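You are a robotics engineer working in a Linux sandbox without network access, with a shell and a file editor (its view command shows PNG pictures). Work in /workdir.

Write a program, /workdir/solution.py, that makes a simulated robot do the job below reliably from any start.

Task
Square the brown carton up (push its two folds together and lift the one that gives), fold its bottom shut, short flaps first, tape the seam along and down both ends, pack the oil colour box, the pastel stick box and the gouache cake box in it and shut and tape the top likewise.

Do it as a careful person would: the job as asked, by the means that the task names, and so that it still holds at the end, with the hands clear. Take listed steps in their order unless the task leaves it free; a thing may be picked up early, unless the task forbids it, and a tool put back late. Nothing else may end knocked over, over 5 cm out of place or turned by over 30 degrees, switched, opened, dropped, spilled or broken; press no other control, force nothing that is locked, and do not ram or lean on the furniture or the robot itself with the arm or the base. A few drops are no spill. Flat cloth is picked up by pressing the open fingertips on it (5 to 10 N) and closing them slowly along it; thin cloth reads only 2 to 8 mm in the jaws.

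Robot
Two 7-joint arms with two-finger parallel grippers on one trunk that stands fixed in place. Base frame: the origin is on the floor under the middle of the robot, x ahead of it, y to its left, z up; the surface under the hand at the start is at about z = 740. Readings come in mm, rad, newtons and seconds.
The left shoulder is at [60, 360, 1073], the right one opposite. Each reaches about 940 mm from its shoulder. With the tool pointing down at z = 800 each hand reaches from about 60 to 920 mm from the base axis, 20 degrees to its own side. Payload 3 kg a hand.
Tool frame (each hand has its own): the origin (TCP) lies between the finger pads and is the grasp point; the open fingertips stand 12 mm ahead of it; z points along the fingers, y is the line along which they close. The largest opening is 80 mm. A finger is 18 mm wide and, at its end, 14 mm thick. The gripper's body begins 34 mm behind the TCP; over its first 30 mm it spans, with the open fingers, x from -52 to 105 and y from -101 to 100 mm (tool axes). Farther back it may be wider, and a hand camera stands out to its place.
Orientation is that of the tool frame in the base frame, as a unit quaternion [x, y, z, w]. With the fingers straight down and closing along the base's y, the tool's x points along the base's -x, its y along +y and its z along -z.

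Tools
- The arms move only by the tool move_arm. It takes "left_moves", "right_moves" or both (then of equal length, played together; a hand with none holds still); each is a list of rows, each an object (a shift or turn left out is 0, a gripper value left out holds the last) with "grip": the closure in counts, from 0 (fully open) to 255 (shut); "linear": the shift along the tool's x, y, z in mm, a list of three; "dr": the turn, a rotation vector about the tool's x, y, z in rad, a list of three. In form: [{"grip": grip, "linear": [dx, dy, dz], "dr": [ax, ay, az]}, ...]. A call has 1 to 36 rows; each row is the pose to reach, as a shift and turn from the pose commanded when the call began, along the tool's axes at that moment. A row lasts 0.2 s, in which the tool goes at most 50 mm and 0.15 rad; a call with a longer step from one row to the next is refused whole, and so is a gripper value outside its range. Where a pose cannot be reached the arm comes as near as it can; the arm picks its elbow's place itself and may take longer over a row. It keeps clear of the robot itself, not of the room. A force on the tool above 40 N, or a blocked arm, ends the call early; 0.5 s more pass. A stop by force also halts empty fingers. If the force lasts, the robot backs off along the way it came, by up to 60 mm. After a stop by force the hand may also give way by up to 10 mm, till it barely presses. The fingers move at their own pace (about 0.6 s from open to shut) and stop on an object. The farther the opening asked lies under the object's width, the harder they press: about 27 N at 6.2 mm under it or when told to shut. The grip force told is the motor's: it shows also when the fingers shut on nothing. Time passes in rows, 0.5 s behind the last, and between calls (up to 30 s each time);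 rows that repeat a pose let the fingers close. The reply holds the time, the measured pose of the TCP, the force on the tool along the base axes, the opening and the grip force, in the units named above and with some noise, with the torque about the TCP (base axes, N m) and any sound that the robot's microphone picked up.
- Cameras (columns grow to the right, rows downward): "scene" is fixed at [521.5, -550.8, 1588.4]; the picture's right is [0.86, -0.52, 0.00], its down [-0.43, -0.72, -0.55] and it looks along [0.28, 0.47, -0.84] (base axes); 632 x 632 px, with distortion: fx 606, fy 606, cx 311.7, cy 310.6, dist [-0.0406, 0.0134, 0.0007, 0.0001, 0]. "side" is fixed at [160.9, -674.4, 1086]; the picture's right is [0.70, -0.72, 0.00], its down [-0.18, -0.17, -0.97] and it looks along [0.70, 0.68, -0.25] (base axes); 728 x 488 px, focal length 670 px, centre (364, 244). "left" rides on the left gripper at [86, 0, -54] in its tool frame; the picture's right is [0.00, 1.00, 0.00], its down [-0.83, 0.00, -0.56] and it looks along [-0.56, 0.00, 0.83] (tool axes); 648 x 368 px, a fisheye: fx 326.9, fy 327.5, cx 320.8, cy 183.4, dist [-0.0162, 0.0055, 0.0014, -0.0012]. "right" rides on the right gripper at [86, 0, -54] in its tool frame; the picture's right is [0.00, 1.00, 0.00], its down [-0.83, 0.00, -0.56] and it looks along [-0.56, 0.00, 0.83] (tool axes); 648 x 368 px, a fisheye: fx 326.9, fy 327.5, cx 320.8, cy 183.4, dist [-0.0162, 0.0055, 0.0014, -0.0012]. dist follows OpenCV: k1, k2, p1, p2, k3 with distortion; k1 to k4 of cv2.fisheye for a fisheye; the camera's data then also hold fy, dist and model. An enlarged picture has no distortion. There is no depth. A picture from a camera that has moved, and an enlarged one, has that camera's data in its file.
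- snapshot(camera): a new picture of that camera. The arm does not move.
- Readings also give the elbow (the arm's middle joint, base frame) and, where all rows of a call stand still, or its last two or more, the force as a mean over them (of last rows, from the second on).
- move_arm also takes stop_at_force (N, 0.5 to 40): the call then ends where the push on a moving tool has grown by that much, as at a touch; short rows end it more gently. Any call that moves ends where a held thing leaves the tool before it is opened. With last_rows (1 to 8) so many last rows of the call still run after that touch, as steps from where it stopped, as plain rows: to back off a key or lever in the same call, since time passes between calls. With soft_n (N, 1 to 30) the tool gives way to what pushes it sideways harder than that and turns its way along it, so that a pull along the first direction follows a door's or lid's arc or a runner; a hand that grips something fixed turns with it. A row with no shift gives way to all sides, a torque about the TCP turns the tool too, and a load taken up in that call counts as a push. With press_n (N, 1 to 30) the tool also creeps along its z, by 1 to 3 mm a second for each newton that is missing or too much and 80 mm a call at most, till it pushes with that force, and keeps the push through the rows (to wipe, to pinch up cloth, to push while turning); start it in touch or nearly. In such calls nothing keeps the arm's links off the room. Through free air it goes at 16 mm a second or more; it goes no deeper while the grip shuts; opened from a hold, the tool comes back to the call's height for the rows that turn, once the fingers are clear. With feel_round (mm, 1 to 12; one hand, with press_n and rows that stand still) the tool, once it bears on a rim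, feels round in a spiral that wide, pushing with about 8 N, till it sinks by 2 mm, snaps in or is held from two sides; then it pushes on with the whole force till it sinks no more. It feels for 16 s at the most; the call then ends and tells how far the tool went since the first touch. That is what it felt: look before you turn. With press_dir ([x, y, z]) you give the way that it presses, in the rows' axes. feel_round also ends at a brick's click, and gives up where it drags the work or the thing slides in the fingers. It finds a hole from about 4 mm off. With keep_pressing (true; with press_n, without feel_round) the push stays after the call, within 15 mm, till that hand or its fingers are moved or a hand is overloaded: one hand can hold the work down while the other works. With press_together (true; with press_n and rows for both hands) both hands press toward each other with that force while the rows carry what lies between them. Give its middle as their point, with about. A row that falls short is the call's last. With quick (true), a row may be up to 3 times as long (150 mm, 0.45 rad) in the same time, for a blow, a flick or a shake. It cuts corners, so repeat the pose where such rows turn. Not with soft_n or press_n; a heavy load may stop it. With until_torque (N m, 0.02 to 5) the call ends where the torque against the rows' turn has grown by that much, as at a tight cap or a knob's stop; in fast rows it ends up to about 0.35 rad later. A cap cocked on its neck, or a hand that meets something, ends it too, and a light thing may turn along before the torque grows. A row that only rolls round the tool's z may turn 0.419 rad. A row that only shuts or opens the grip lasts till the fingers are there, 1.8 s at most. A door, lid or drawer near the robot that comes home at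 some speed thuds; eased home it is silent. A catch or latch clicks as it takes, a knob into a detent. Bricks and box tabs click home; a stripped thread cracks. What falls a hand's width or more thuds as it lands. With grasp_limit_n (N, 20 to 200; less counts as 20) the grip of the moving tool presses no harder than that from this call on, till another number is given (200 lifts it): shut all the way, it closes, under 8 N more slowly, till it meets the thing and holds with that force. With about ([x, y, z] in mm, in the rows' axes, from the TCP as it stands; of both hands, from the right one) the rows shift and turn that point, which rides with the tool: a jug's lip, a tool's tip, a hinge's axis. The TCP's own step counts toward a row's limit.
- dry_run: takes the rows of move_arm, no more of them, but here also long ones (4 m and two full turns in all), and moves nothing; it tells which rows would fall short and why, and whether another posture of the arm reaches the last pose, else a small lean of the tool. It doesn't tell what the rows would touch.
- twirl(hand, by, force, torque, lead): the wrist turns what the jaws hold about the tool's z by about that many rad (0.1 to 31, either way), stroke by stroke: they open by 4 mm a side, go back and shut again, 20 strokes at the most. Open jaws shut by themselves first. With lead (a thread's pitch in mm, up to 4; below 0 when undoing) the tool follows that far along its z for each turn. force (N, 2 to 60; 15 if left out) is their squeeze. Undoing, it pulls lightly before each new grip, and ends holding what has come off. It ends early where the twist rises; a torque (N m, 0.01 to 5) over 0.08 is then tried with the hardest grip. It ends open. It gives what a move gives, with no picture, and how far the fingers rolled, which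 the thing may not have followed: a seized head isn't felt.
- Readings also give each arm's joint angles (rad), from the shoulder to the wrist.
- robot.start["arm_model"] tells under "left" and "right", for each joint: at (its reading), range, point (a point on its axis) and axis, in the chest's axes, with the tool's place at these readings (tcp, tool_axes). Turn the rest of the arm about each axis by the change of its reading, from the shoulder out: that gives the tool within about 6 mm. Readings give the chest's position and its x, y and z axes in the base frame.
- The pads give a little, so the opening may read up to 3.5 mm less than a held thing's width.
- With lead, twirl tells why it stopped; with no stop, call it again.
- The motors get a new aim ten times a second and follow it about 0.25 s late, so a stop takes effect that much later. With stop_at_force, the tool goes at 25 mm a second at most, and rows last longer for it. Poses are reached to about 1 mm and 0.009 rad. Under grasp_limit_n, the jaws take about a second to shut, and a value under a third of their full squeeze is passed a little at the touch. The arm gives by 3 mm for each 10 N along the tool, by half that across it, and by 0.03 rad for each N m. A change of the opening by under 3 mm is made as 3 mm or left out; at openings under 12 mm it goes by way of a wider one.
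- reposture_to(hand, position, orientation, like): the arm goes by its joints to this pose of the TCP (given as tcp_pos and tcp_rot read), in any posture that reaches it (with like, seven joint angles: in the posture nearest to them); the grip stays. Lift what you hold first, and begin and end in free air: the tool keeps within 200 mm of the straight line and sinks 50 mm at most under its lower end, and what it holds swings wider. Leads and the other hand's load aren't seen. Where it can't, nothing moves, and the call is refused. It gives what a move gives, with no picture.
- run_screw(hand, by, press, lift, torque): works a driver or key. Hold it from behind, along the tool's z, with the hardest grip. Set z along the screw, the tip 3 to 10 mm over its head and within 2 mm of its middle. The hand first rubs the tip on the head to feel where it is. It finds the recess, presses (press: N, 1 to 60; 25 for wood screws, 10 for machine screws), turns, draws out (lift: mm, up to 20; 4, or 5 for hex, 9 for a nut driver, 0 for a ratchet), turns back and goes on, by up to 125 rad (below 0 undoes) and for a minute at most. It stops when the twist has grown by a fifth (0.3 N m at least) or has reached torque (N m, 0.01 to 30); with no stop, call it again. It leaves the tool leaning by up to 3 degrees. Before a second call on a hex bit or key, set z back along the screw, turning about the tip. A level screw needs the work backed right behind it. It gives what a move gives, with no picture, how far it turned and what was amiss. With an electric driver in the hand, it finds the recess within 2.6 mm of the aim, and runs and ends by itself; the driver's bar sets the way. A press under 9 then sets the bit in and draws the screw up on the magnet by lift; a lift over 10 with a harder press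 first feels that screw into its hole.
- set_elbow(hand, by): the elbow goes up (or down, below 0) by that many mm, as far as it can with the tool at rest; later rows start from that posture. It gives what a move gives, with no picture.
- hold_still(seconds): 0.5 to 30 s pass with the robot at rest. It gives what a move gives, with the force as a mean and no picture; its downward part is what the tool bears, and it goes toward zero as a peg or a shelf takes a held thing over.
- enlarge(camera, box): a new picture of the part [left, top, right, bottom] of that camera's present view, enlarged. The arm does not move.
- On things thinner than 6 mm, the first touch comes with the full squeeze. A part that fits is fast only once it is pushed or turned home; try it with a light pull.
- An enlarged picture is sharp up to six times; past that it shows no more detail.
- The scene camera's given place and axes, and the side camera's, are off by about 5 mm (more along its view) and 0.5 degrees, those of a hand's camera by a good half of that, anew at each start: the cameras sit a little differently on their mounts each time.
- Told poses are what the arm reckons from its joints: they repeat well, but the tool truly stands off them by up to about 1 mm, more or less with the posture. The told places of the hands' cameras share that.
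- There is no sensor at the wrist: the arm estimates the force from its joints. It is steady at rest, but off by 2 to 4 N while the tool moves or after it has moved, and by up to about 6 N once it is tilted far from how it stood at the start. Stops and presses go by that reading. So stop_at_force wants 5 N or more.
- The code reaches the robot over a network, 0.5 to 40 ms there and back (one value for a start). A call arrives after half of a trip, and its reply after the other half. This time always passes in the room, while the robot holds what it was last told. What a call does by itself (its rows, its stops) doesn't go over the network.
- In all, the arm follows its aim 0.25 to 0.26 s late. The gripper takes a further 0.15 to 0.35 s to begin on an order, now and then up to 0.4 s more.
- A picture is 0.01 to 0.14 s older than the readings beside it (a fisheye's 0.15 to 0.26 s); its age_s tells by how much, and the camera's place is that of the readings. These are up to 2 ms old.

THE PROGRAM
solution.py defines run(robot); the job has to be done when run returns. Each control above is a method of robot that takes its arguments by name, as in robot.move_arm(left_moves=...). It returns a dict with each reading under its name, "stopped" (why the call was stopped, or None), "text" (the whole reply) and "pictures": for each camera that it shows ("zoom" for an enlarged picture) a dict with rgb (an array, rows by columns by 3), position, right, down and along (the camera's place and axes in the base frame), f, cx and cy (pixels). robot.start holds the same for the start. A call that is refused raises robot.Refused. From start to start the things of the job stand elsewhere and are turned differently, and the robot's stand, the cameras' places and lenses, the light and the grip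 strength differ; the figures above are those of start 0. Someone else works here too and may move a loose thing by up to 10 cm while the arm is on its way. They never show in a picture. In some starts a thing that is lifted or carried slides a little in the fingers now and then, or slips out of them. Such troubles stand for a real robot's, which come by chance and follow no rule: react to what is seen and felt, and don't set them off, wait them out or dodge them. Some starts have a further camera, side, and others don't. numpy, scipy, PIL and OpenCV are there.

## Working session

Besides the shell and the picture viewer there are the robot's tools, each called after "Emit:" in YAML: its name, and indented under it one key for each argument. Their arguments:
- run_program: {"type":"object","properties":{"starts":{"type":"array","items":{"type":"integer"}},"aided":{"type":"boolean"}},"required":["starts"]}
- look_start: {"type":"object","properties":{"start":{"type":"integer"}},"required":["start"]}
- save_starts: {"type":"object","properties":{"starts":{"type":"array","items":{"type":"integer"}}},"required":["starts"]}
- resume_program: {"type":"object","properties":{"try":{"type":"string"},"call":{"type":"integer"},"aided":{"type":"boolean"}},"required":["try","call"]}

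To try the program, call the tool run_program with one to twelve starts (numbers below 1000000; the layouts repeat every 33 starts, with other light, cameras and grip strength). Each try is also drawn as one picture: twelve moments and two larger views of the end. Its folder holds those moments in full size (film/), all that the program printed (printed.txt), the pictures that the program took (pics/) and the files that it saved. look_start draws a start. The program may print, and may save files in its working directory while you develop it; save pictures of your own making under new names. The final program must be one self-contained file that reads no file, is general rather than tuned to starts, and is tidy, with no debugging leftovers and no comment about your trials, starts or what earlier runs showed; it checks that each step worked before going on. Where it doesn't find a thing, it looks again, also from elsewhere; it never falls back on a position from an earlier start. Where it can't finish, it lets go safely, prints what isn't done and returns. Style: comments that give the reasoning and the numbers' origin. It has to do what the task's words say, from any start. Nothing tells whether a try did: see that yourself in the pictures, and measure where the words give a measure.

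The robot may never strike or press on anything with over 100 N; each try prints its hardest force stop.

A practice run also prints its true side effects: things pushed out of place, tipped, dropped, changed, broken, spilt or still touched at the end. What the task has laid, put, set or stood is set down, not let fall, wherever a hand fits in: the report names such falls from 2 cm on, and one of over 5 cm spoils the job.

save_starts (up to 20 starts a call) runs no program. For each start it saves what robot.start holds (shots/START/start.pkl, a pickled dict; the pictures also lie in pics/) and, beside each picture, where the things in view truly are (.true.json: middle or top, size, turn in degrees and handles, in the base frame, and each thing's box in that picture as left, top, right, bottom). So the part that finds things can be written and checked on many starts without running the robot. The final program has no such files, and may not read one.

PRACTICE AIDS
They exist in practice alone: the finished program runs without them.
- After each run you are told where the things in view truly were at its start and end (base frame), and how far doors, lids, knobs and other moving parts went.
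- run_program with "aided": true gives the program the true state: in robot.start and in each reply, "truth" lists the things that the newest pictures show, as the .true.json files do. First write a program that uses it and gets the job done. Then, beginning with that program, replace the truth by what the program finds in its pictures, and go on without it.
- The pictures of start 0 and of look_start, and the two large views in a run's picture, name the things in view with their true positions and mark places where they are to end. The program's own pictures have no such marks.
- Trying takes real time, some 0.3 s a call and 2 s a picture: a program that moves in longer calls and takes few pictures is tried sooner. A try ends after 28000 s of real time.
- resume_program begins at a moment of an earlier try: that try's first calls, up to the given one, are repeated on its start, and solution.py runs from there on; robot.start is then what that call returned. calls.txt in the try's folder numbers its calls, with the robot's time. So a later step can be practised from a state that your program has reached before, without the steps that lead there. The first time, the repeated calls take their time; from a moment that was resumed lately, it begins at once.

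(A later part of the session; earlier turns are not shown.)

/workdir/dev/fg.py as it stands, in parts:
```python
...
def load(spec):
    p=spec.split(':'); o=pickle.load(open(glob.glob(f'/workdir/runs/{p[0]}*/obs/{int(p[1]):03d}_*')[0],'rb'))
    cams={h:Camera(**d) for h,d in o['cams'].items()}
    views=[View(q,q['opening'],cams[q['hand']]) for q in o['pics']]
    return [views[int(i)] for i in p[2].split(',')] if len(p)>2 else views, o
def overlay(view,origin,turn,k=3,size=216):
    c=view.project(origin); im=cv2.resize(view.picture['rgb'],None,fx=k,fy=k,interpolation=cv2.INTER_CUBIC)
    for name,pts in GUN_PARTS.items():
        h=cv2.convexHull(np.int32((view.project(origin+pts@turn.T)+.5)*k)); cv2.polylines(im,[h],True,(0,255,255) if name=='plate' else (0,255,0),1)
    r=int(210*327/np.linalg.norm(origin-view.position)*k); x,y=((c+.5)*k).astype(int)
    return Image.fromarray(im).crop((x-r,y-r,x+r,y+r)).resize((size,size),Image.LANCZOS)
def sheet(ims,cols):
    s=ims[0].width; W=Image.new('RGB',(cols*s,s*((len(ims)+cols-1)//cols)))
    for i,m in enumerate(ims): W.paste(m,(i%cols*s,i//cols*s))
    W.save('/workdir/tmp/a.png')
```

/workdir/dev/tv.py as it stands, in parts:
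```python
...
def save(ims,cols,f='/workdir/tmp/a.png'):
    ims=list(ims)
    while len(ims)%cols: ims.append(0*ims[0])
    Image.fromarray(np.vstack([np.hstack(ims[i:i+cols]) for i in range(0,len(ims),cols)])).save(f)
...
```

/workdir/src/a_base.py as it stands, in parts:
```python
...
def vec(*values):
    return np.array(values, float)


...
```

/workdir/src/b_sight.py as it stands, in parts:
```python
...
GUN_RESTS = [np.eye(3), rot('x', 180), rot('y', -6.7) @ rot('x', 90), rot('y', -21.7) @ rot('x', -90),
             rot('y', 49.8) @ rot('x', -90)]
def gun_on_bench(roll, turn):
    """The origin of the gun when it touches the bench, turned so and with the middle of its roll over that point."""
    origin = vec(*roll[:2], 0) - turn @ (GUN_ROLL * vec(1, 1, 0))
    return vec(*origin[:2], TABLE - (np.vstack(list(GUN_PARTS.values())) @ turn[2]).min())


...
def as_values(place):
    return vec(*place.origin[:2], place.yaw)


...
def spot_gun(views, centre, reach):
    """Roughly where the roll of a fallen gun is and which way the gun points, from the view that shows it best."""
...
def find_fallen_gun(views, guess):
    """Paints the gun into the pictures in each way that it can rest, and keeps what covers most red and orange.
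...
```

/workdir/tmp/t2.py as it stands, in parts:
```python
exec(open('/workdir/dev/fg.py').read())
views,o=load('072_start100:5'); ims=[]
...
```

```bash
cd /workdir && ls runs | tail -8; for s in 104 107 113; do echo "--- $s"; dev/lg 074:$s "DROPPED|fallen_gun|== (tumble|fetch|slide|back)|standing" 60 150; done
```

```text
070_start100
071_start100
072_start100
073_start100
074_start100
074_start104
074_start107
074_start113
--- 104
 # DROPPED at [669.1 -432.9 863.3] pitch 25.85672885517468
 # == back_off at t=357.8
 # 22 standing[2] [606.7 -19.9 -6.1 -2.9 85. 88.4 52.6 45.1] ERR [-0.8 0.1 -0.1 -0.3 -3.8 -0.3 -0.4 -7.8]
372.1 fallen_gun:842 R[512. -518.5 1092.4]F[0.6 0.2 -0.3]o80.0g0m46 C[619 56 864] y174.0 t90 phinan b 89 nan nan 53 t nan nan nan nan
376.3 fallen_gun:842 R[539.2 -361.5 1092.6]F[0.8 0.6 -1.1]o80.0g0m47 C[619 56 864] y174.0 t90 phi88 b 89 89 53 53 t nan nan 1 nan
 # 23 fallen_gun[2] (array([741.3, -401.9, -31.2]), 'A') ERR [5.1 -0.9 -0.2]
 # == tumble_gun at t=396.2
405.9 fallen_gun:842 R[525.6 -547.9 1093.9]F[0.6 1.2 -0.9]o80.0g0m51 C[619 56 864] y174.0 t90 phinan b 89 nan nan 53 t nan nan nan nan
410.1 fallen_gun:842 R[560.5 -392.9 1093.4]F[0.4 0.7 -0.8]o80.0g0m51 C[619 56 864] y174.0 t90 phinan b 89 89 53 53 t nan nan 1 nan
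 # 24 fallen_gun[2] (array([686.5, -450.1, 7.1]), 'A') ERR [4. 0.8 -0.9]
 # == fetch_gun at t=411.1
 # 25 standing[2] [606.8 -17.1 -6.3 -2.8 84.4 89.6 52.8 45.] ERR [-0.7 0.9 -0.3 -0.2 -4.3 0.9 -0. -7.7]
 # == slide_shut at t=428.8
 # 26 standing[1] [608.5 -16.1 -6.3 0. 90. 90. 90. 90.] ERR [1. -0.1 -0.3 2.6 0.3 0.3 0. 0.]
 # DROPPED at [748.4 -33.7 1037.4] pitch 84.99727162050864
 # == back_off at t=481.9
 # 28 standing[4] [469.6 0.5 -5.2 -2.7 88.1 89. 53.1 53.3] ERR [-0.9 0.5 -0.2 0.2 -0.6 0.3 0.2 0.5]
502.1 fallen_gun:842 R[511.9 -521.4 1092.8]F[0.4 2. -0.8]o80.0g0m47 C[481 76 864] y175.0 t90 phinan b 89 89 nan 53 t nan nan nan 1
505.7 fallen_gun:842 R[538.3 -362.5 1092.6]F[0.6 0.4 1.]o80.0g0m47 C[481 76 864] y175.0 t90 phinan b 89 89 53 53 t nan nan 1 1
540.0 fallen_gun:842 R[683.2 -178.2 1093.4]F[-0.4 -0.4 -0.1]o80.0g0m82 C[481 76 864] y175.0 t90 phi88 b 89 89 53 53 t nan 1 1 nan
543.4 fallen_gun:842 R[619.7 -31.8 1092.7]F[0.4 0.3 -0.6]o80.0g0m82 C[481 76 864] y175.0 t90 phi88 b 89 89 53 53 t nan 1 1 1
575.9 fallen_gun:842 R[677.5 -180.5 1093.5]F[2.1 2. -1.1]o80.0g0m82 C[481 76 864] y175.0 t90 phi88 b 89 89 53 53 t nan 1 1 nan
580.0 fallen_gun:842 R[613.2 -32.8 1093.2]F[0.1 -0.6 -0.3]o80.0g0m82 C[481 76 864] y175.0 t90 phi88 b 89 89 53 53 t nan 1 1 1
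610.4 fallen_gun:842 R[683.3 -178.9 1092.4]F[-0.1 0.3 -0.7]o80.0g0m83 C[481 76 864] y175.0 t90 phi88 b 89 89 53 53 t nan 1 1 nan
613.8 fallen_gun:842 R[619.9 -32.3 1093.2]F[0.9 -0.5 -0.5]o80.0g0m83 C[481 76 864] y175.0 t90 phi88 b 89 89 53 53 t nan 1 1 1
651.5 fallen_gun:842 R[680.9 -178.7 1092.5]F[0.7 1.4 -0.7]o80.0g0m83 C[481 76 864] y175.0 t90 phi88 b 89 89 53 53 t nan 1 1 nan
655.7 fallen_gun:842 R[617.9 -32. 1093.2]F[1.4 0.9 0.1]o80.0g0m83 C[481 76 864] y175.0 t90 phi88 b 89 89 53 53 t nan 1 1 1
 # 29 fallen_gun[40] failed ERR 
 # roll, rest = self.eyes.fallen_gun(self.gun_astray)
 File "solution.py", line 849, in fallen_gun
 # == back_off at t=696.0
 # 30 standing[2] [469.5 0.8 -4.9 -2.6 83.6 89.4 55.4 44.7] ERR [-1. 0.8 0.1 0.2 -5.1 0.7 2.5 -8.1]
709.3 fallen_gun:842 R[512.1 -518.9 1092.5]F[1.1 1.5 -0.8]o80.0g0m47 C[481 76 864] y175.0 t90 phinan b 89 89 nan 53 t nan nan nan 1
712.7 fallen_gun:842 R[539.8 -361.3 1092.4]F[0.6 -0.9 0.3]o80.0g0m47 C[481 76 864] y175.0 t90 phinan b 89 89 53 53 t nan nan 1 1
746.7 fallen_gun:842 R[684.5 -178.5 1092.6]F[-0.6 1. -1.]o80.0g0m83 C[481 76 864] y175.0 t90 phi88 b 89 89 53 53 t nan 1 1 nan
750.9 fallen_gun:842 R[620.5 -31.8 1093.3]F[0.5 -0.3 -0.6]o80.0g0m84 C[481 76 864] y175.0 t90 phi88 b 89 89 53 53 t nan 1 1 1
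787.2 fallen_gun:842 R[677. -179.4 1092.8]F[1.2 1. -0.1]o80.0g0m82 C[481 76 864] y175.0 t90 phi88 b 89 89 53 53 t nan 1 1 nan
791.4 fallen_gun:842 R[613.5 -32.2 1091.2]F[1.2 0.9 -0.6]o80.0g0m82 C[481 76 864] y175.0 t90 phi88 b 89 89 53 53 t nan 1 1 1
824.2 fallen_gun:842 R[686.6 -178.3 1093.2]F[1.1 0.6 0.4]o80.0g0m83 C[481 76 864] y175.0 t90 phi88 b 89 89 53 53 t nan 1 1 nan
827.8 fallen_gun:842 R[624. -30.9 1093.1]F[1.1 0.2 -0.8]o80.0g0m83 C[481 76 864] y175.0 t90 phi88 b 89 89 53 53 t nan 1 1 1
865.6 fallen_gun:842 R[683.6 -179.4 1093.2]F[1.3 0.8 -1.]o80.0g0m83 C[481 76 864] y175.0 t90 phi88 b 89 89 53 53 t nan 1 1 nan
869.7 fallen_gun:842 R[620.6 -31.6 1093.7]F[1. 1. -0.9]o80.0g0m84 C[481 76 864] y175.0 t90 phi88 b 89 89 53 53 t nan 1 1 1
 # 31 fallen_gun[40] failed ERR 
 # roll, rest = self.eyes.fallen_gun(self.gun_astray)
 File "solution.py", line 849, in fallen_gun
 # == back_off at t=906.1
 # 32 standing[2] [470. 0.9 -5. -2.9 84.9 88.8 55.3 44.9] ERR [-0.5 0.9 0. -0. -3.8 0.1 2.4 -7.9]
919.3 fallen_gun:842 R[512.2 -519.7 1091.6]F[1.5 3.4 1.2]o80.0g0m47 C[481 76 864] y175.0 t90 phinan b 89 89 nan 53 t nan nan nan 1
922.7 fallen_gun:842 R[538.4 -362. 1092.5]F[1.1 0.1 1.2]o80.0g0m46 C[481 76 864] y175.0 t90 phinan b 89 89 53 53 t nan nan 1 1
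956.2 fallen_gun:842 R[679.6 -177.5 1093.3]F[-0.8 -0.7 0.3]o80.0g0m83 C[481 76 864] y175.0 t90 phi88 b 89 89 53 53 t nan 1 1 nan
959.6 fallen_gun:842 R[615.4 -30.8 1093.1]F[1.3 0. -0.3]o80.0g0m82 C[481 76 864] y175.0 t90 phi88 b 89 89 53 53 t nan 1 1 1
991.3 fallen_gun:842 R[676.6 -178.6 1093.7]F[0.9 2.5 -1.3]o80.0g0m82 C[481 76 864] y175.0 t90 phi88 b 89 89 53 53 t nan 1 1 nan
995.5 fallen_gun:842 R[612.1 -31.1 1094.1]F[0.8 0.7 -0.4]o80.0g0m82 C[481 76 864] y175.0 t90 phi88 b 89 89 53 53 t nan 1 1 1
1032.1 fallen_gun:842 R[685.9 -177.5 1093.6]F[-0.2 0.7 0.3]o80.0g0m83 C[481 76 864] y175.0 t90 phi88 b 89 89 53 53 t nan 1 1 nan
1035.6 fallen_gun:842 R[622.5 -30.9 1093.9]F[-0.1 0.2 0.6]o80.0g0m83 C[481 76 864] y175.0 t90 phi88 b 89 89 53 53 t nan 1 1 1
1070.2 fallen_gun:842 R[683.1 -177.7 1093.9]F[0. 0.3 -1.2]o80.0g0m83 C[481 76 864] y175.0 t90 phi88 b 89 89 53 53 t nan 1 1 nan
1073.7 fallen_gun:842 R[620.1 -30.9 1093.9]F[1.4 1.2 -0.4]o80.0g0m84 C[481 76 864] y175.0 t90 phi88 b 89 89 53 53 t nan 1 1 1
 # 33 fallen_gun[40] failed ERR 
 # roll, rest = self.eyes.fallen_gun(self.gun_astray)
 File "solution.py", line 849, in fallen_gun
--- 107
676.2 fallen_gun:842 R[581.8 -323.2 1093.1]F[1.9 -2.4 0.4]o79.9g0m55 C[594 63 864] y175.0 t90 phi88 b 89 89 53 53 t nan 0 1 nan
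707.9 fallen_gun:842 R[714.2 -297.8 1093.8]F[0.9 -2.7 -0.1]o79.9g0m82 C[594 63 864] y175.0 t90 phi88 b 89 89 53 53 t nan 0 1 nan
711.4 fallen_gun:842 R[680.2 -141.6 1093.2]F[1.2 -2.5 -0.2]o79.9g0m82 C[594 63 864] y175.0 t90 phi88 b 89 89 53 53 t nan 0 1 2
 # 40 fallen_gun[10] (array([798.4, -134.3, -154.]), 'D') ERR [-4.9 -0.8 1.]
741.3 fallen_gun:842 R[599.8 -453.3 1093.]F[2. -1.6 -0.3]o79.9g0m60 C[594 63 864] y175.0 t90 phinan b 89 nan 53 53 t nan nan nan nan
744.7 fallen_gun:842 R[602.9 -292.7 1093.7]F[1.5 -1.1 -0.1]o79.9g0m60 C[594 63 864] y175.0 t90 phi88 b 89 89 53 53 t -0 0 1 nan
 # 41 fallen_gun[2] (array([752.3, -351.2, -153.]), 'D') ERR [-4.3 -2.1 -0.]
771.8 fallen_gun:842 R[578.3 -496.2 1091.9]F[1.1 -1.9 0.8]o79.9g0m57 C[594 63 864] y175.0 t90 phinan b 89 nan nan 53 t nan nan nan nan
775.2 fallen_gun:842 R[594.4 -337.3 1092.3]F[1.3 -1. 0.2]o79.9g0m57 C[594 63 864] y175.0 t90 phi88 b 89 89 53 53 t nan nan 1 nan
781.3 fallen_gun:842 R[694. -430.4 1093.2]F[2.1 -1.3 -0.2]o79.9g0m80 C[594 63 864] y175.0 t90 phinan b 89 nan 53 53 t nan nan nan nan
784.6 fallen_gun:842 R[691.5 -270.2 1092.8]F[2.2 -1.8 0.9]o79.9g0m80 C[594 63 864] y175.0 t90 phi88 b 89 89 53 53 t nan 0 1 nan
 # 42 fallen_gun[4] (array([825.4, -347.1, -156.4]), 'D') ERR [-4.2 -2. 0.6]
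810.7 fallen_gun:842 R[577.8 -495.9 1091.6]F[1.4 -0.8 0.6]o79.9g0m57 C[594 63 864] y175.0 t90 phinan b 89 nan nan 53 t nan nan nan nan
814.1 fallen_gun:842 R[595.3 -336.3 1091.4]F[1.1 -1.4 0.1]o79.9g0m57 C[594 63 864] y175.0 t90 phi88 b 89 89 53 53 t nan nan 1 nan
820.2 fallen_gun:842 R[761.5 -419.8 1092.3]F[1. -1.4 -0.4]o79.9g0m71 C[594 63 864] y175.0 t90 phinan b 89 nan 53 53 t nan nan nan nan
823.6 fallen_gun:842 R[758.1 -260.3 1092.]F[1.8 -1.3 0.5]o79.9g0m71 C[594 63 864] y175.0 t90 phi88 b 89 89 53 53 t nan 0 1 nan
 # 43 fallen_gun[4] (array([892. , -333.4, -155.1]), 'D') ERR [-4. -1.6 0.9]
852.3 fallen_gun:842 R[580.1 -496.4 1091.7]F[0.9 0.1 0.9]o79.9g0m58 C[594 63 864] y175.0 t90 phinan b 89 nan nan 53 t nan nan nan nan
855.7 fallen_gun:842 R[595.9 -337.3 1091.6]F[0.8 -1.3 1.1]o79.9g0m57 C[594 63 864] y175.0 t90 phi88 b 89 89 53 53 t nan nan 1 nan
887.6 fallen_gun:842 R[632.5 112.6 1092.1]F[1.8 -0.8 1.2]o79.9g0m54 C[594 63 864] y175.0 t90 phi88 b 89 89 53 53 t nan 0 1 1
891.4 fallen_gun:842 R[517.3 223.8 1091.5]F[2.4 -0.9 -0.4]o79.9g0m54 C[594 63 864] y175.0 t90 phi88 b 89 89 53 53 t nan 0 1 1
925.7 fallen_gun:842 R[633. 111.7 1092.4]F[0.8 -1.8 0.8]o79.9g0m55 C[594 63 864] y175.0 t90 phi88 b 89 89 53 53 t nan 0 1 1
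929.6 fallen_gun:842 R[519.2 223.3 1091.]F[1.7 -1.6 0.8]o79.9g0m54 C[594 63 864] y175.0 t90 phi88 b 89 89 53 53 t nan 0 1 1
961.9 fallen_gun:842 R[630.8 114.9 1091.7]F[0.6 -0.4 1.5]o79.9g0m54 C[594 63 864] y175.0 t90 phi88 b 89 89 53 53 t nan 0 1 1
966.1 fallen_gun:842 R[516. 225.3 1091.2]F[1.9 -0.6 0.2]o79.9g0m54 C[594 63 864] y175.0 t90 phi88 b 89 89 53 53 t nan 0 1 1
998.5 fallen_gun:842 R[632.4 113.4 1091.7]F[0.6 -1.8 0.7]o79.9g0m54 C[594 63 864] y175.0 t90 phi88 b 89 89 53 53 t nan 0 1 1
1002.8 fallen_gun:842 R[516.8 224.9 1091.2]F[1. -1.8 0.6]o79.9g0m54 C[594 63 864] y175.0 t90 phi88 b 89 89 53 53 t nan 0 1 1
 # 44 fallen_gun[40] failed ERR 
 # roll, rest = self.eyes.fallen_gun(self.gun_astray)
 File "solution.py", line 849, in fallen_gun
 # == back_off at t=1041.1
 # 45 standing[2] [582.9 -12.8 -5. -2.7 84.1 84.2 55.5 54.2] ERR [-1.1 0.2 -0. -0.2 -4.6 -4.5 2.6 1.4]
1054.8 fallen_gun:842 R[579.8 -496.6 1092.1]F[0.6 -1. 0.3]o79.9g0m58 C[594 63 864] y175.0 t90 phinan b 89 nan nan 53 t nan nan nan nan
1059.0 fallen_gun:842 R[595.7 -337.7 1091.8]F[1.8 -1.3 0.9]o79.9g0m57 C[594 63 864] y175.0 t90 phi88 b 89 89 53 53 t nan nan 1 nan
1094.2 fallen_gun:842 R[632.8 113.7 1090.7]F[2.7 -0.5 -0.8]o79.9g0m54 C[594 63 864] y175.0 t90 phi88 b 89 89 53 53 t nan 0 1 1
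1099.3 fallen_gun:842 R[516.9 224.7 1091.3]F[1.7 -0.8 -1.]o79.9g0m54 C[594 63 864] y175.0 t90 phi88 b 89 89 53 53 t nan 0 1 1
1134.8 fallen_gun:842 R[633.9 111.2 1091.9]F[1.7 -0.9 0.2]o79.9g0m54 C[594 63 864] y175.0 t90 phi88 b 89 89 53 53 t nan 0 1 1
1138.9 fallen_gun:842 R[519. 222.5 1090.9]F[-0.2 -0.4 -0.4]o79.9g0m54 C[594 63 864] y175.0 t90 phi88 b 89 89 53 53 t nan 0 1 1
1174.5 fallen_gun:842 R[632.3 112.5 1092.5]F[2.1 -1.1 0.4]o79.9g0m54 C[594 63 864] y175.0 t90 phi88 b 89 89 53 53 t nan 0 1 1
1178.8 fallen_gun:842 R[517.5 223.8 1091.3]F[2.8 -0.1 -0.3]o79.9g0m54 C[594 63 864] y175.0 t90 phi88 b 89 89 53 53 t nan 0 1 1
1215.1 fallen_gun:842 R[631.7 111.8 1091.5]F[1.9 -1.3 -0.4]o79.9g0m55 C[594 63 864] y175.0 t90 phi88 b 89 89 53 53 t nan 0 1 1
1219.3 fallen_gun:842 R[516.9 222.7 1091.3]F[1.3 -0.8 -0.5]o79.9g0m54 C[594 63 864] y175.0 t90 phi88 b 89 89 53 53 t nan 0 1 1
 # 46 fallen_gun[40] failed ERR 
 # roll, rest = self.eyes.fallen_gun(self.gun_astray)
 File "solution.py", line 849, in fallen_gun
 # == back_off at t=1258.7
 # 47 standing[2] [582.9 -12.8 -5.2 -2.5 84.5 84.2 55.2 54.] ERR [-1.1 0.2 -0.2 -0. -4.2 -4.5 2.3 1.2]
1272.4 fallen_gun:842 R[579.7 -497.1 1092.5]F[2. -0.3 0.4]o79.9g0m58 C[594 63 864] y175.0 t90 phinan b 89 nan nan 53 t nan nan nan nan
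1275.8 fallen_gun:842 R[596. -337.1 1091.7]F[1.6 -2.1 0.]o79.9g0m57 C[594 63 864] y175.0 t90 phi88 b 89 89 53 53 t nan nan 1 nan
1309.1 fallen_gun:842 R[633.1 112.6 1092.8]F[0.7 -1.1 0.7]o79.9g0m54 C[594 63 864] y175.0 t90 phi88 b 89 89 53 53 t nan 0 1 1
1314.2 fallen_gun:842 R[517.4 224. 1091.7]F[2. -0.1 -0.1]o79.9g0m54 C[594 63 864] y175.0 t90 phi88 b 89 89 53 53 t nan 0 1 1
1350.5 fallen_gun:842 R[633.2 110.8 1092.]F[1. -1.6 0.]o79.9g0m54 C[594 63 864] y175.0 t90 phi88 b 89 89 53 53 t nan 0 1 1
1354.4 fallen_gun:842 R[518.9 222. 1091.8]F[1.8 -1.5 -0.3]o79.9g0m54 C[594 63 864] y175.0 t90 phi88 b 89 89 53 53 t nan 0 1 1
1391.4 fallen_gun:842 R[632.3 111.4 1092.1]F[1.3 -0.6 -0.8]o79.9g0m55 C[594 63 864] y175.0 t90 phi88 b 89 89 53 53 t nan 0 1 1
1396.2 fallen_gun:842 R[517.1 223.4 1091.4]F[0.6 -0.9 -0.3]o79.9g0m54 C[594 63 864] y175.0 t90 phi88 b 89 89 53 53 t nan 0 1 1
1431.7 fallen_gun:842 R[632.4 112.3 1092.4]F[2.3 -0.7 0.3]o79.9g0m54 C[594 63 864] y175.0 t90 phi88 b 89 89 53 53 t nan 0 1 1
1435.8 fallen_gun:842 R[517.1 224. 1091.6]F[0.8 -1.1 0.9]o79.9g0m54 C[594 63 864] y175.0 t90 phi88 b 89 89 53 53 t nan 0 1 1
 # 48 fallen_gun[40] failed ERR 
 # roll, rest = self.eyes.fallen_gun(self.gun_astray)
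 File "solution.py", line 849, in fallen_gun
--- 113
450.2 fallen_gun:842 R[627.1 -680.2 1093.]F[-0.5 0.3 1.7]o79.9g0m83 C[673 19 864] y172.0 t90 phinan b nan nan nan nan t nan nan nan nan
453.6 fallen_gun:842 R[688.1 -531.7 1092.9]F[-0.6 1.1 1.5]o79.9g0m83 C[673 19 864] y172.0 t90 phinan b nan nan nan nan t nan nan nan nan
 # 27 fallen_gun[2] (array([793.1, -600.5, 9.5]), 'A') ERR [3.2 2. 0.5]
 # == fetch_gun at t=454.6
 # 28 standing[2] [659.2 -53.1 -6. -3. 88.8 88.5 53.3 53.8] ERR [-0.8 0.4 -0. -0.8 0.1 -0.2 0.8 1.3]
 # == slide_shut at t=471.1
 # 29 standing[1] [657. -54.2 -6.3 0. 90. 90. 90. 90.] ERR [-3. -0.2 -0.3 2.2 0.3 0.3 0. 0.]
 # == back_off at t=520.3
 # 31 standing[2] [646.7 -51.7 -5.9 -2.7 83.6 84.6 45.7 46.] ERR [-0.3 1.3 0.1 -0.5 -5.1 -4.1 -6.9 -6.7]
534.8 fallen_gun:842 R[611.2 -646.6 1094.7]F[-1.3 1.7 0.3]o79.9g0m77 C[658 23 864] y174.0 t90 phinan b nan nan nan 53 t nan nan nan nan
539.0 fallen_gun:842 R[665.6 -497.3 1093.8]F[-0.8 -0.3 1.4]o79.9g0m76 C[658 23 864] y174.0 t90 phinan b nan nan 53 53 t nan nan nan nan
544.8 fallen_gun:842 R[764.5 -534.8 1094.2]F[-1.4 0.8 -0.2]o79.9g0m62 C[658 23 864] y174.0 t90 phinan b nan nan nan 53 t nan nan nan nan
548.3 fallen_gun:842 R[785.4 -375.8 1093.9]F[-0.6 1.7 1.5]o79.9g0m63 C[658 23 864] y174.0 t90 phinan b 89 89 53 53 t nan 0 1 nan
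 # 32 fallen_gun[4] (array([902.2, -472.2, -73.7]), 'A') ERR [1.1 -1.4 -0.7]
 # 33 standing[2] [661.3 98.7 -6. -2.7 88.1 84.9 52.8 43.2] ERR [-1.7 0.7 -0. -0.4 -0.6 -3.8 0.3 -9.3]
 # == slide_shut at t=567.8
579.9 fallen_gun:842 R[764.1 -534.5 1093.1]F[0. 0.5 1.5]o79.9g0m62 C[674 174 864] y174.0 t90 phi88 b 89 89 52 52 t 0 nan nan 1
583.3 fallen_gun:842 R[784.9 -376.7 1093.2]F[0.2 0.8 0.6]o79.9g0m62 C[674 174 864] y174.0 t90 phi88 b 89 89 52 52 t 0 nan nan 1
 # 34 fallen_gun[2] (array([902.4, -472.4, -72.8]), 'A') ERR [0.8 -1.9 0.2]
 # == tumble_gun at t=605.7
614.3 fallen_gun:842 R[626.8 -681.1 1091.3]F[0.4 1.9 2.4]o79.9g0m83 C[674 174 864] y174.0 t90 phi88 b 89 89 52 52 t 0 nan nan 1
618.4 fallen_gun:842 R[687.5 -533.9 1091.2]F[0.7 0.9 0.5]o79.9g0m83 C[674 174 864] y174.0 t90 phi88 b 89 89 52 52 t 0 nan nan 1
 # 35 fallen_gun[2] (array([791.7, -602.7, 9.6]), 'A') ERR [3.8 1.8 0.6]
 # == fetch_gun at t=619.5
 # 36 standing[2] [645.8 -52.1 -6.1 -2.9 87.9 89.4 55.3 53.5] ERR [-0.7 -0.1 -0.1 -0.3 -0.8 0.7 2.9 1.1]
 # == slide_shut at t=639.2
 # 37 standing[1] [645. -51.4 -6.6 0. 90. 90. 90. 90.] ERR [-1.5 0.6 -0.6 2.6 0. 0. -0.3 -0.3]
 # == back_off at t=675.5
 # 39 standing[2] [635.9 -46.3 -3.2 -3.3 88.9 89.3 53.5 53.9] ERR [-0.6 0.2 -0.2 -0.7 0.2 0.6 0.6 1.]
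688.4 fallen_gun:842 R[611. -647.3 1092.5]F[0.9 1.1 1.6]o79.9g0m77 C[644 30 864] y177.0 t90 phinan b nan nan nan 53 t nan nan nan nan
691.8 fallen_gun:842 R[665.8 -496.7 1093.1]F[0. 1.5 -0.2]o79.9g0m76 C[644 30 864] y177.0 t90 phinan b nan nan 53 53 t nan nan nan nan
 # 40 fallen_gun[2] (array([801. , -574.7, -21.4]), 'A') ERR [3.7 0.4 0.6]
 # == tumble_gun at t=713.6
724.0 fallen_gun:842 R[627.8 -679. 1092.5]F[0. 0.3 0.1]o79.9g0m83 C[644 30 864] y177.0 t90 phinan b nan nan nan 53 t nan nan nan nan
727.6 fallen_gun:842 R[688.2 -531.3 1093.8]F[0. 0.1 0.5]o79.9g0m83 C[644 30 864] y177.0 t90 phinan b nan nan nan 53 t nan nan nan nan
 # 41 fallen_gun[2] (array([792.1, -600.3, 9.9]), 'A') ERR [4.3 2. 0.9]
 # == fetch_gun at t=728.6
 # 42 standing[2] [637.1 -50.8 -5.9 -2.9 89.4 89.5 55.6 51.5] ERR [-0.9 0.2 0.1 -0.7 0.7 0.8 2.8 -1.3]
 # == slide_shut at t=746.6
 # 43 standing[1] [634.7 -51.5 -6.4 0. 90. 90. 90. 90.] ERR [-2.8 -0.5 -0.4 2.6 0.2 0.2 -0.1 -0.1]
 # DROPPED at [620.5 -185.7 1087.7] pitch 45.31181658037381
 # == back_off at t=800.7
 # 45 standing[2] [624. -49.8 -6.3 -3.2 83.7 84.5 45.8 45.6] ERR [-0.5 0.2 -0.3 -0.6 -5. -4.2 -7.1 -7.3]
814.1 fallen_gun:842 R[610.2 -646.8 1093.9]F[-0.2 1.6 1.3]o79.9g0m77 C[636 26 864] y174.0 t90 phinan b nan nan nan 53 t nan nan nan nan
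817.5 fallen_gun:842 R[665.4 -497.2 1092.6]F[-0.4 0. 2.4]o79.9g0m76 C[636 26 864] y174.0 t90 phinan b nan nan 53 53 t nan nan nan nan
847.4 fallen_gun:842 R[628.3 -251.5 1092.8]F[-1. 0.9 1.]o79.9g0m67 C[636 26 864] y174.0 t90 phi88 b 89 89 53 53 t 0 0 1 nan
850.8 fallen_gun:842 R[577. -99.9 1093.]F[0.8 0.3 -0.6]o79.9g0m66 C[636 26 864] y174.0 t90 phi88 b 89 89 53 53 t 0 nan 1 1
881.9 fallen_gun:842 R[627.8 -289.9 1092.8]F[-0.5 -0.5 1.3]o79.9g0m65 C[636 26 864] y174.0 t90 phi88 b 89 89 53 53 t 0 0 1 nan
885.3 fallen_gun:842 R[586.3 -136.2 1092.3]F[0.8 0.3 -0.3]o79.9g0m65 C[636 26 864] y174.0 t90 phi88 b 89 89 53 53 t 0 0 1 nan
 # 46 fallen_gun[18] (array([730.8, -175.2, -170.3]), 'D') ERR [-4.4 0.8 1.7]
 # == back_off at t=904.1
 # 47 standing[2] [624.1 -50. -6.4 -3. 88.1 89.2 55.7 53.8] ERR [-0.4 0. -0.4 -0.4 -0.6 0.5 2.8 0.9]
918.2 fallen_gun:842 R[629.1 -286.2 1092.4]F[0.7 0.6 -0.8]o79.9g0m66 C[636 26 864] y174.0 t90 phi88 b 89 89 53 53 t 0 0 1 nan
921.5 fallen_gun:842 R[586.1 -133. 1092.2]F[0.8 -0.1 0.6]o79.9g0m65 C[636 26 864] y174.0 t90 phi88 b 89 89 53 53 t 0 0 1 nan
 # 48 fallen_gun[2] (array([731.3, -175.8, -165.1]), 'D') ERR [-4.6 0.3 1.9]
 # == back_off at t=940.3
 # 49 standing[2] [624. -49.9 -6.3 -3.1 88.8 89.2 55.7 53.8] ERR [-0.5 0.1 -0.3 -0.5 0.1 0.5 2.8 0.9]
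954.5 fallen_gun:842 R[628.4 -289.6 1092.]F[-0.3 0.6 0.1]o79.9g0m65 C[636 26 864] y174.0 t90 phi88 b 89 89 53 53 t 0 0 1 nan
958.0 fallen_gun:842 R[585.8 -135.4 1093.1]F[-1.5 0.1 0.6]o79.9g0m65 C[636 26 864] y174.0 t90 phi88 b 89 89 53 53 t 0 0 1 nan
 # 50 fallen_gun[2] (array([730.2, -176. , -165.1]), 'D') ERR [-3.7 1.1 1.9]
```

```bash
cd /workdir && ls runs/074_start104 runs/074_start104/film | head -40; cat dev/ob.py; python3 - <<'E'
from PIL import Image
import glob
ims=[]
for s in (104,107,113):
    f=sorted(glob.glob(f'/workdir/runs/074_start{s}/film/*'))
    print(f[-3:])
E
```

```text
runs/074_start104:
calls.txt
film
film.png
log.txt
obs
pics
printed.txt
solution.py

runs/074_start104/film:
00_0s.png
01_38s.png
02_78s.png
03_121s.png
04_176s.png
05_253s.png
06_350s.png
07_490s.png
08_690s.png
09_809s.png
10_956s.png
11_1100s.png
import pickle,sys,glob,numpy as np
from PIL import Image, ImageDraw
# ob.py cols width run:idx[:hand] ...
cols,w=int(sys.argv[1]),int(sys.argv[2]); ims=[]
for a in sys.argv[3:]:
    p=a.split(':'); f=glob.glob(f'/workdir/runs/{p[0]}*/obs/{int(p[1]):03d}_*')[0]; o=pickle.load(open(f,'rb'))
    for q in o['pics']:
        if len(p)>2 and q['hand'][0]!=p[2]: continue
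        i=Image.fromarray(q['rgb']); i=i.resize((w,i.height*w//i.width),Image.LANCZOS); ImageDraw.Draw(i).text((3,3),a+' '+q['hand'],fill=(255,255,0)); ims.append(i)
h=ims[0].height; W=Image.new('RGB',(cols*w,h*((len(ims)+cols-1)//cols)))
for k,i in enumerate(ims): W.paste(i,(k%cols*w,k//cols*h))
W.save('/workdir/tmp/a.png')
['/workdir/runs/074_start104/film/09_809s.png', '/workdir/runs/074_start104/film/10_956s.png', '/workdir/runs/074_start104/film/11_1100s.png']
['/workdir/runs/074_start107/film/09_989s.png', '/workdir/runs/074_start107/film/10_1219s.png', '/workdir/runs/074_start107/film/11_1460s.png']
['/workdir/runs/074_start113/film/09_736s.png', '/workdir/runs/074_start113/film/10_862s.png', '/workdir/runs/074_start113/film/11_968s.png']
```

```bash
cd /workdir && python3 - <<'E'
from PIL import Image
import glob
W=Image.new('RGB',(1500,500))
for k,s in enumerate((104,107,113)):
    f=sorted(glob.glob(f'/workdir/runs/074_start{s}/film/*'))[-1]
    i=Image.open(f); print(i.size); i.thumbnail((500,500)); W.paste(i,(k*500,0))
W.save('tmp/a.png')
E
dev/lg 074:104 "." 2000 200 | awk '$1>455 && $1<482' | cut -c1-210
```

```text
(640, 400)
(640, 400)
(640, 400)
458.5 tape:1558 R[669.6 -434. 864.5]F[-0.5 0.6 -3.2]o22.0g42m59 C[619 60 864] y174.0 t90 phi87 b 90 90 90 90 t 0 nan 1 1
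461.1 tape:1560 R[555.7 -242. 900.5]F[1.2 0.2 -3.]o22.0g42m47 C[619 60 864] y174.0 t90 phi87 b 90 90 90 90 t 0 nan 1 1
465.6 tape:1562 R[758.8 -35.4 1036.8]F[-0.1 0.1 -2.2]o22.0g42m54 C[619 60 864] y174.0 t90 phi87 b 90 90 90 90 t 0 nan 1 1
467.4 tape:1563 R[748.4 -33.7 1037.4]F[1.6 -0.5 1.8]o45.0g0m55 C[619 60 864] y174.0 t90 phi87 b 90 90 90 90 t 0 nan 1 1 heard: thud
469.4 tape:1563 L[516.7 -7.5 927.9]F[-2.4 3.2 10.6]o46.0g0m35 R[748.4 -33.7 1037.4]F[1.6 -0.5 1.7]o45.0g1m55 C[619 60 864] y174.0 t90 phi87 b 90 90 90 90 t 0 nan 1 1
470.6 back_off:950 L[487. -3.2 973.8]F[-0.6 0.9 -2.4]o46.5g0m40 C[495 74 864] y176.0 t90 phi88 b 89 89 53 53 t 0 2 1 1
471.3 back_off:952 L[487.3 -3.2 999.7]F[0.4 0.5 -1.1]o46.5g0m40 C[481 76 864] y175.0 t90 phi88 b 89 89 53 53 t nan 1 1 1
473.6 back_off:952 L[499.1 380.4 1099.7]F[-1.5 -0.3 -1.]o80.0g0m40 C[481 76 864] y175.0 t90 phinan b 89 89 53 53 t nan 1 1 1
475.5 back_off:950 R[741.9 -92.9 1037.9]F[0.1 -0.4 0.2]o45.0g0m58 C[481 76 864] y175.0 t90 phinan b 89 89 53 53 t nan 1 1 1
477.0 back_off:952 R[741.9 -94.2 1037.8]F[0.1 -0.1 0.2]o45.0g0m58 C[481 76 864] y175.0 t90 phinan b 89 89 53 53 t nan 1 1 1
481.9 back_off:952 R[499.8 -381.3 1099.3]F[2.8 2.6 -0.3]o80.0g0m40 C[481 76 864] y175.0 t90 phinan b 89 89 53 53 t nan nan 1 1
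```

View /workdir/tmp/a.png

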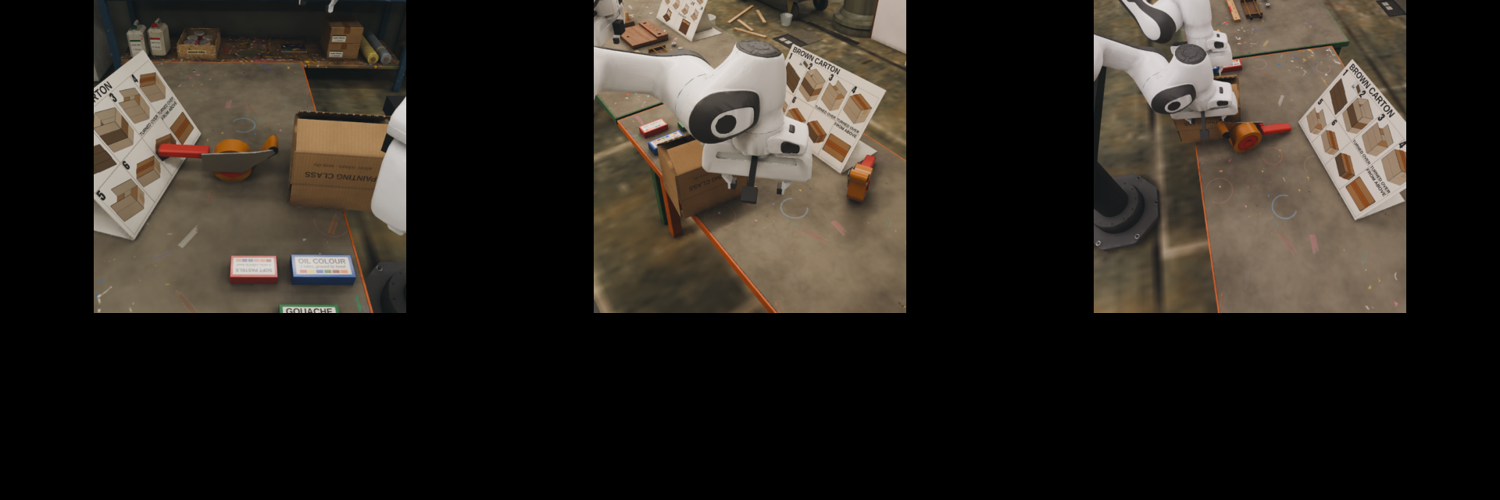

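```bash
cd /workdir && cat > tmp/t1.py <<'E'
exec(open('/workdir/dev/fg.py').read())
ims=[]
for spec,g in (('074_start104:29:8,9',(720,-50)),('074_start107:44:0,1',(660,-420)),('074_start107:42:2,3',(825,-347)),('074_start113:46:8,9',(730,-175))):
    views,o=load(spec)
    s=spot_gun(views,vec(*g,0),(330,330)); roll,rest,score=find_fallen_gun(views,s)
    print(spec,as_values(s),as_values(roll),'ABCDE'[[np.allclose(r,rest) for r in GUN_RESTS].index(True)],round(score,2))
    turn=roll.turn@rest
    for v in views: ims.append(overlay(v,gun_on_bench(roll.origin,turn),turn,size=330))
sheet(ims,4)
E
python3 tmp/t1.py; dev/lg 074:107 "drag" 40 120 | head -14; dev/lg 074:113 "." 3000 170 | grep -B4 -A1 -E "left the tool" | cut -c1-250
```

```text
074_start104:29:8,9 [ 762.  -47. -180.] [ 738.6  -38.5 -176.5] D 0.54
074_start107:44:0,1 [ 951. -378.  -70.] [1531.6   72.9 -364.2] A 0.5
074_start107:42:2,3 [ 840. -383. -140.] [ 825.7 -346.5 -156.3] D 0.69
074_start113:46:8,9 [ 727. -142.  175.] [ 730.7 -175.1  189.4] D 0.52
723.2 drag:1060 R[796.5 -134.1 889.5]F[1.3 -0.4 -0.2]o2.4g0m32 C[594 63 864] y175.0 t90 phinan b 89 89 53 53 t nan 0 1 2
724.3 drag:1063 R[798.2 -134.1 870.3]F[3.2 0.2 -0.1]o2.4g0m31 C[594 63 864] y175.0 t90 phinan b 89 89 53 53 t nan 0 1 2
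725.9 drag:1063 R[798. -134.4 862.]F[0.4 -1.9 5.5]o2.4g0m30 C[594 63 864] y175.0 t90 phinan b 89 89 53 53 t nan 0 1 1
729.8 drag:1063 R[733. -373.8 861.1]F[1.3 0.4 6.7]o2.7g1m22 C[594 63 864] y175.0 t90 phinan b 89 89 53 53 t nan 0 1 nan
730.7 drag:1063 R[732.4 -375.9 892.3]F[1.2 -1.3 -0.9]o2.4g0m26 C[594 63 864] y175.0 t90 phinan b 89 89 53 53 t nan 0 1 n
756.0 drag:1060 R[750.2 -350.2 889.]F[-4.6 -0.8 7.6]o2.0g0m23 C[594 63 864] y175.0 t90 phi88 b 89 89 53 53 t nan 0 1 nan
757.1 drag:1063 R[751.8 -351.1 870.5]F[1. -1.3 -0.1]o2.0g0m20 C[594 63 864] y175.0 t90 phi88 b 89 89 53 53 t nan 0 1 nan
758.6 drag:1063 R[751.1 -351.3 870.1]F[-5.2 -3.2 18.8]o1.7g0m20 C[594 63 864] y175.0 t90 phi88 b 89 89 53 53 t nan 0 1 n
760.4 drag:1063 R[718. -430. 858.5]F[2.1 -1.8 -0.3]o2.0g0m16 C[594 63 864] y175.0 t90 phinan b 89 89 53 53 t nan 0 1 nan
761.3 drag:1063 R[717.8 -429.6 893.5]F[1.9 -2.4 -1.3]o2.0g0m20 C[594 63 864] y175.0 t90 phinan b 89 89 53 53 t nan 0 1 n
795.7 drag:1060 R[824. -347.5 889.3]F[0.3 -2.1 0.]o1.0g0m31 C[594 63 864] y175.0 t90 phinan b 89 89 53 53 t nan 0 1 nan
796.9 drag:1063 R[825.4 -345.9 873.9]F[-0.1 -1.2 5.6]o1.0g1m29 C[594 63 864] y175.0 t90 phinan b 89 89 53 53 t nan 0 1 n
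798.4 drag:1063 R[824.9 -346.1 873.6]F[-5.5 -2.7 22.4]o1.0g0m29 C[594 63 864] y175.0 t90 phinan b 89 89 53 53 t nan 0 1 
800.9 drag:1063 R[717.4 -428.6 858.8]F[1.6 -1.9 -0.3]o1.0g0m16 C[594 63 864] y175.0 t90 phinan b 89 89 53 53 t nan 0 1 n
```

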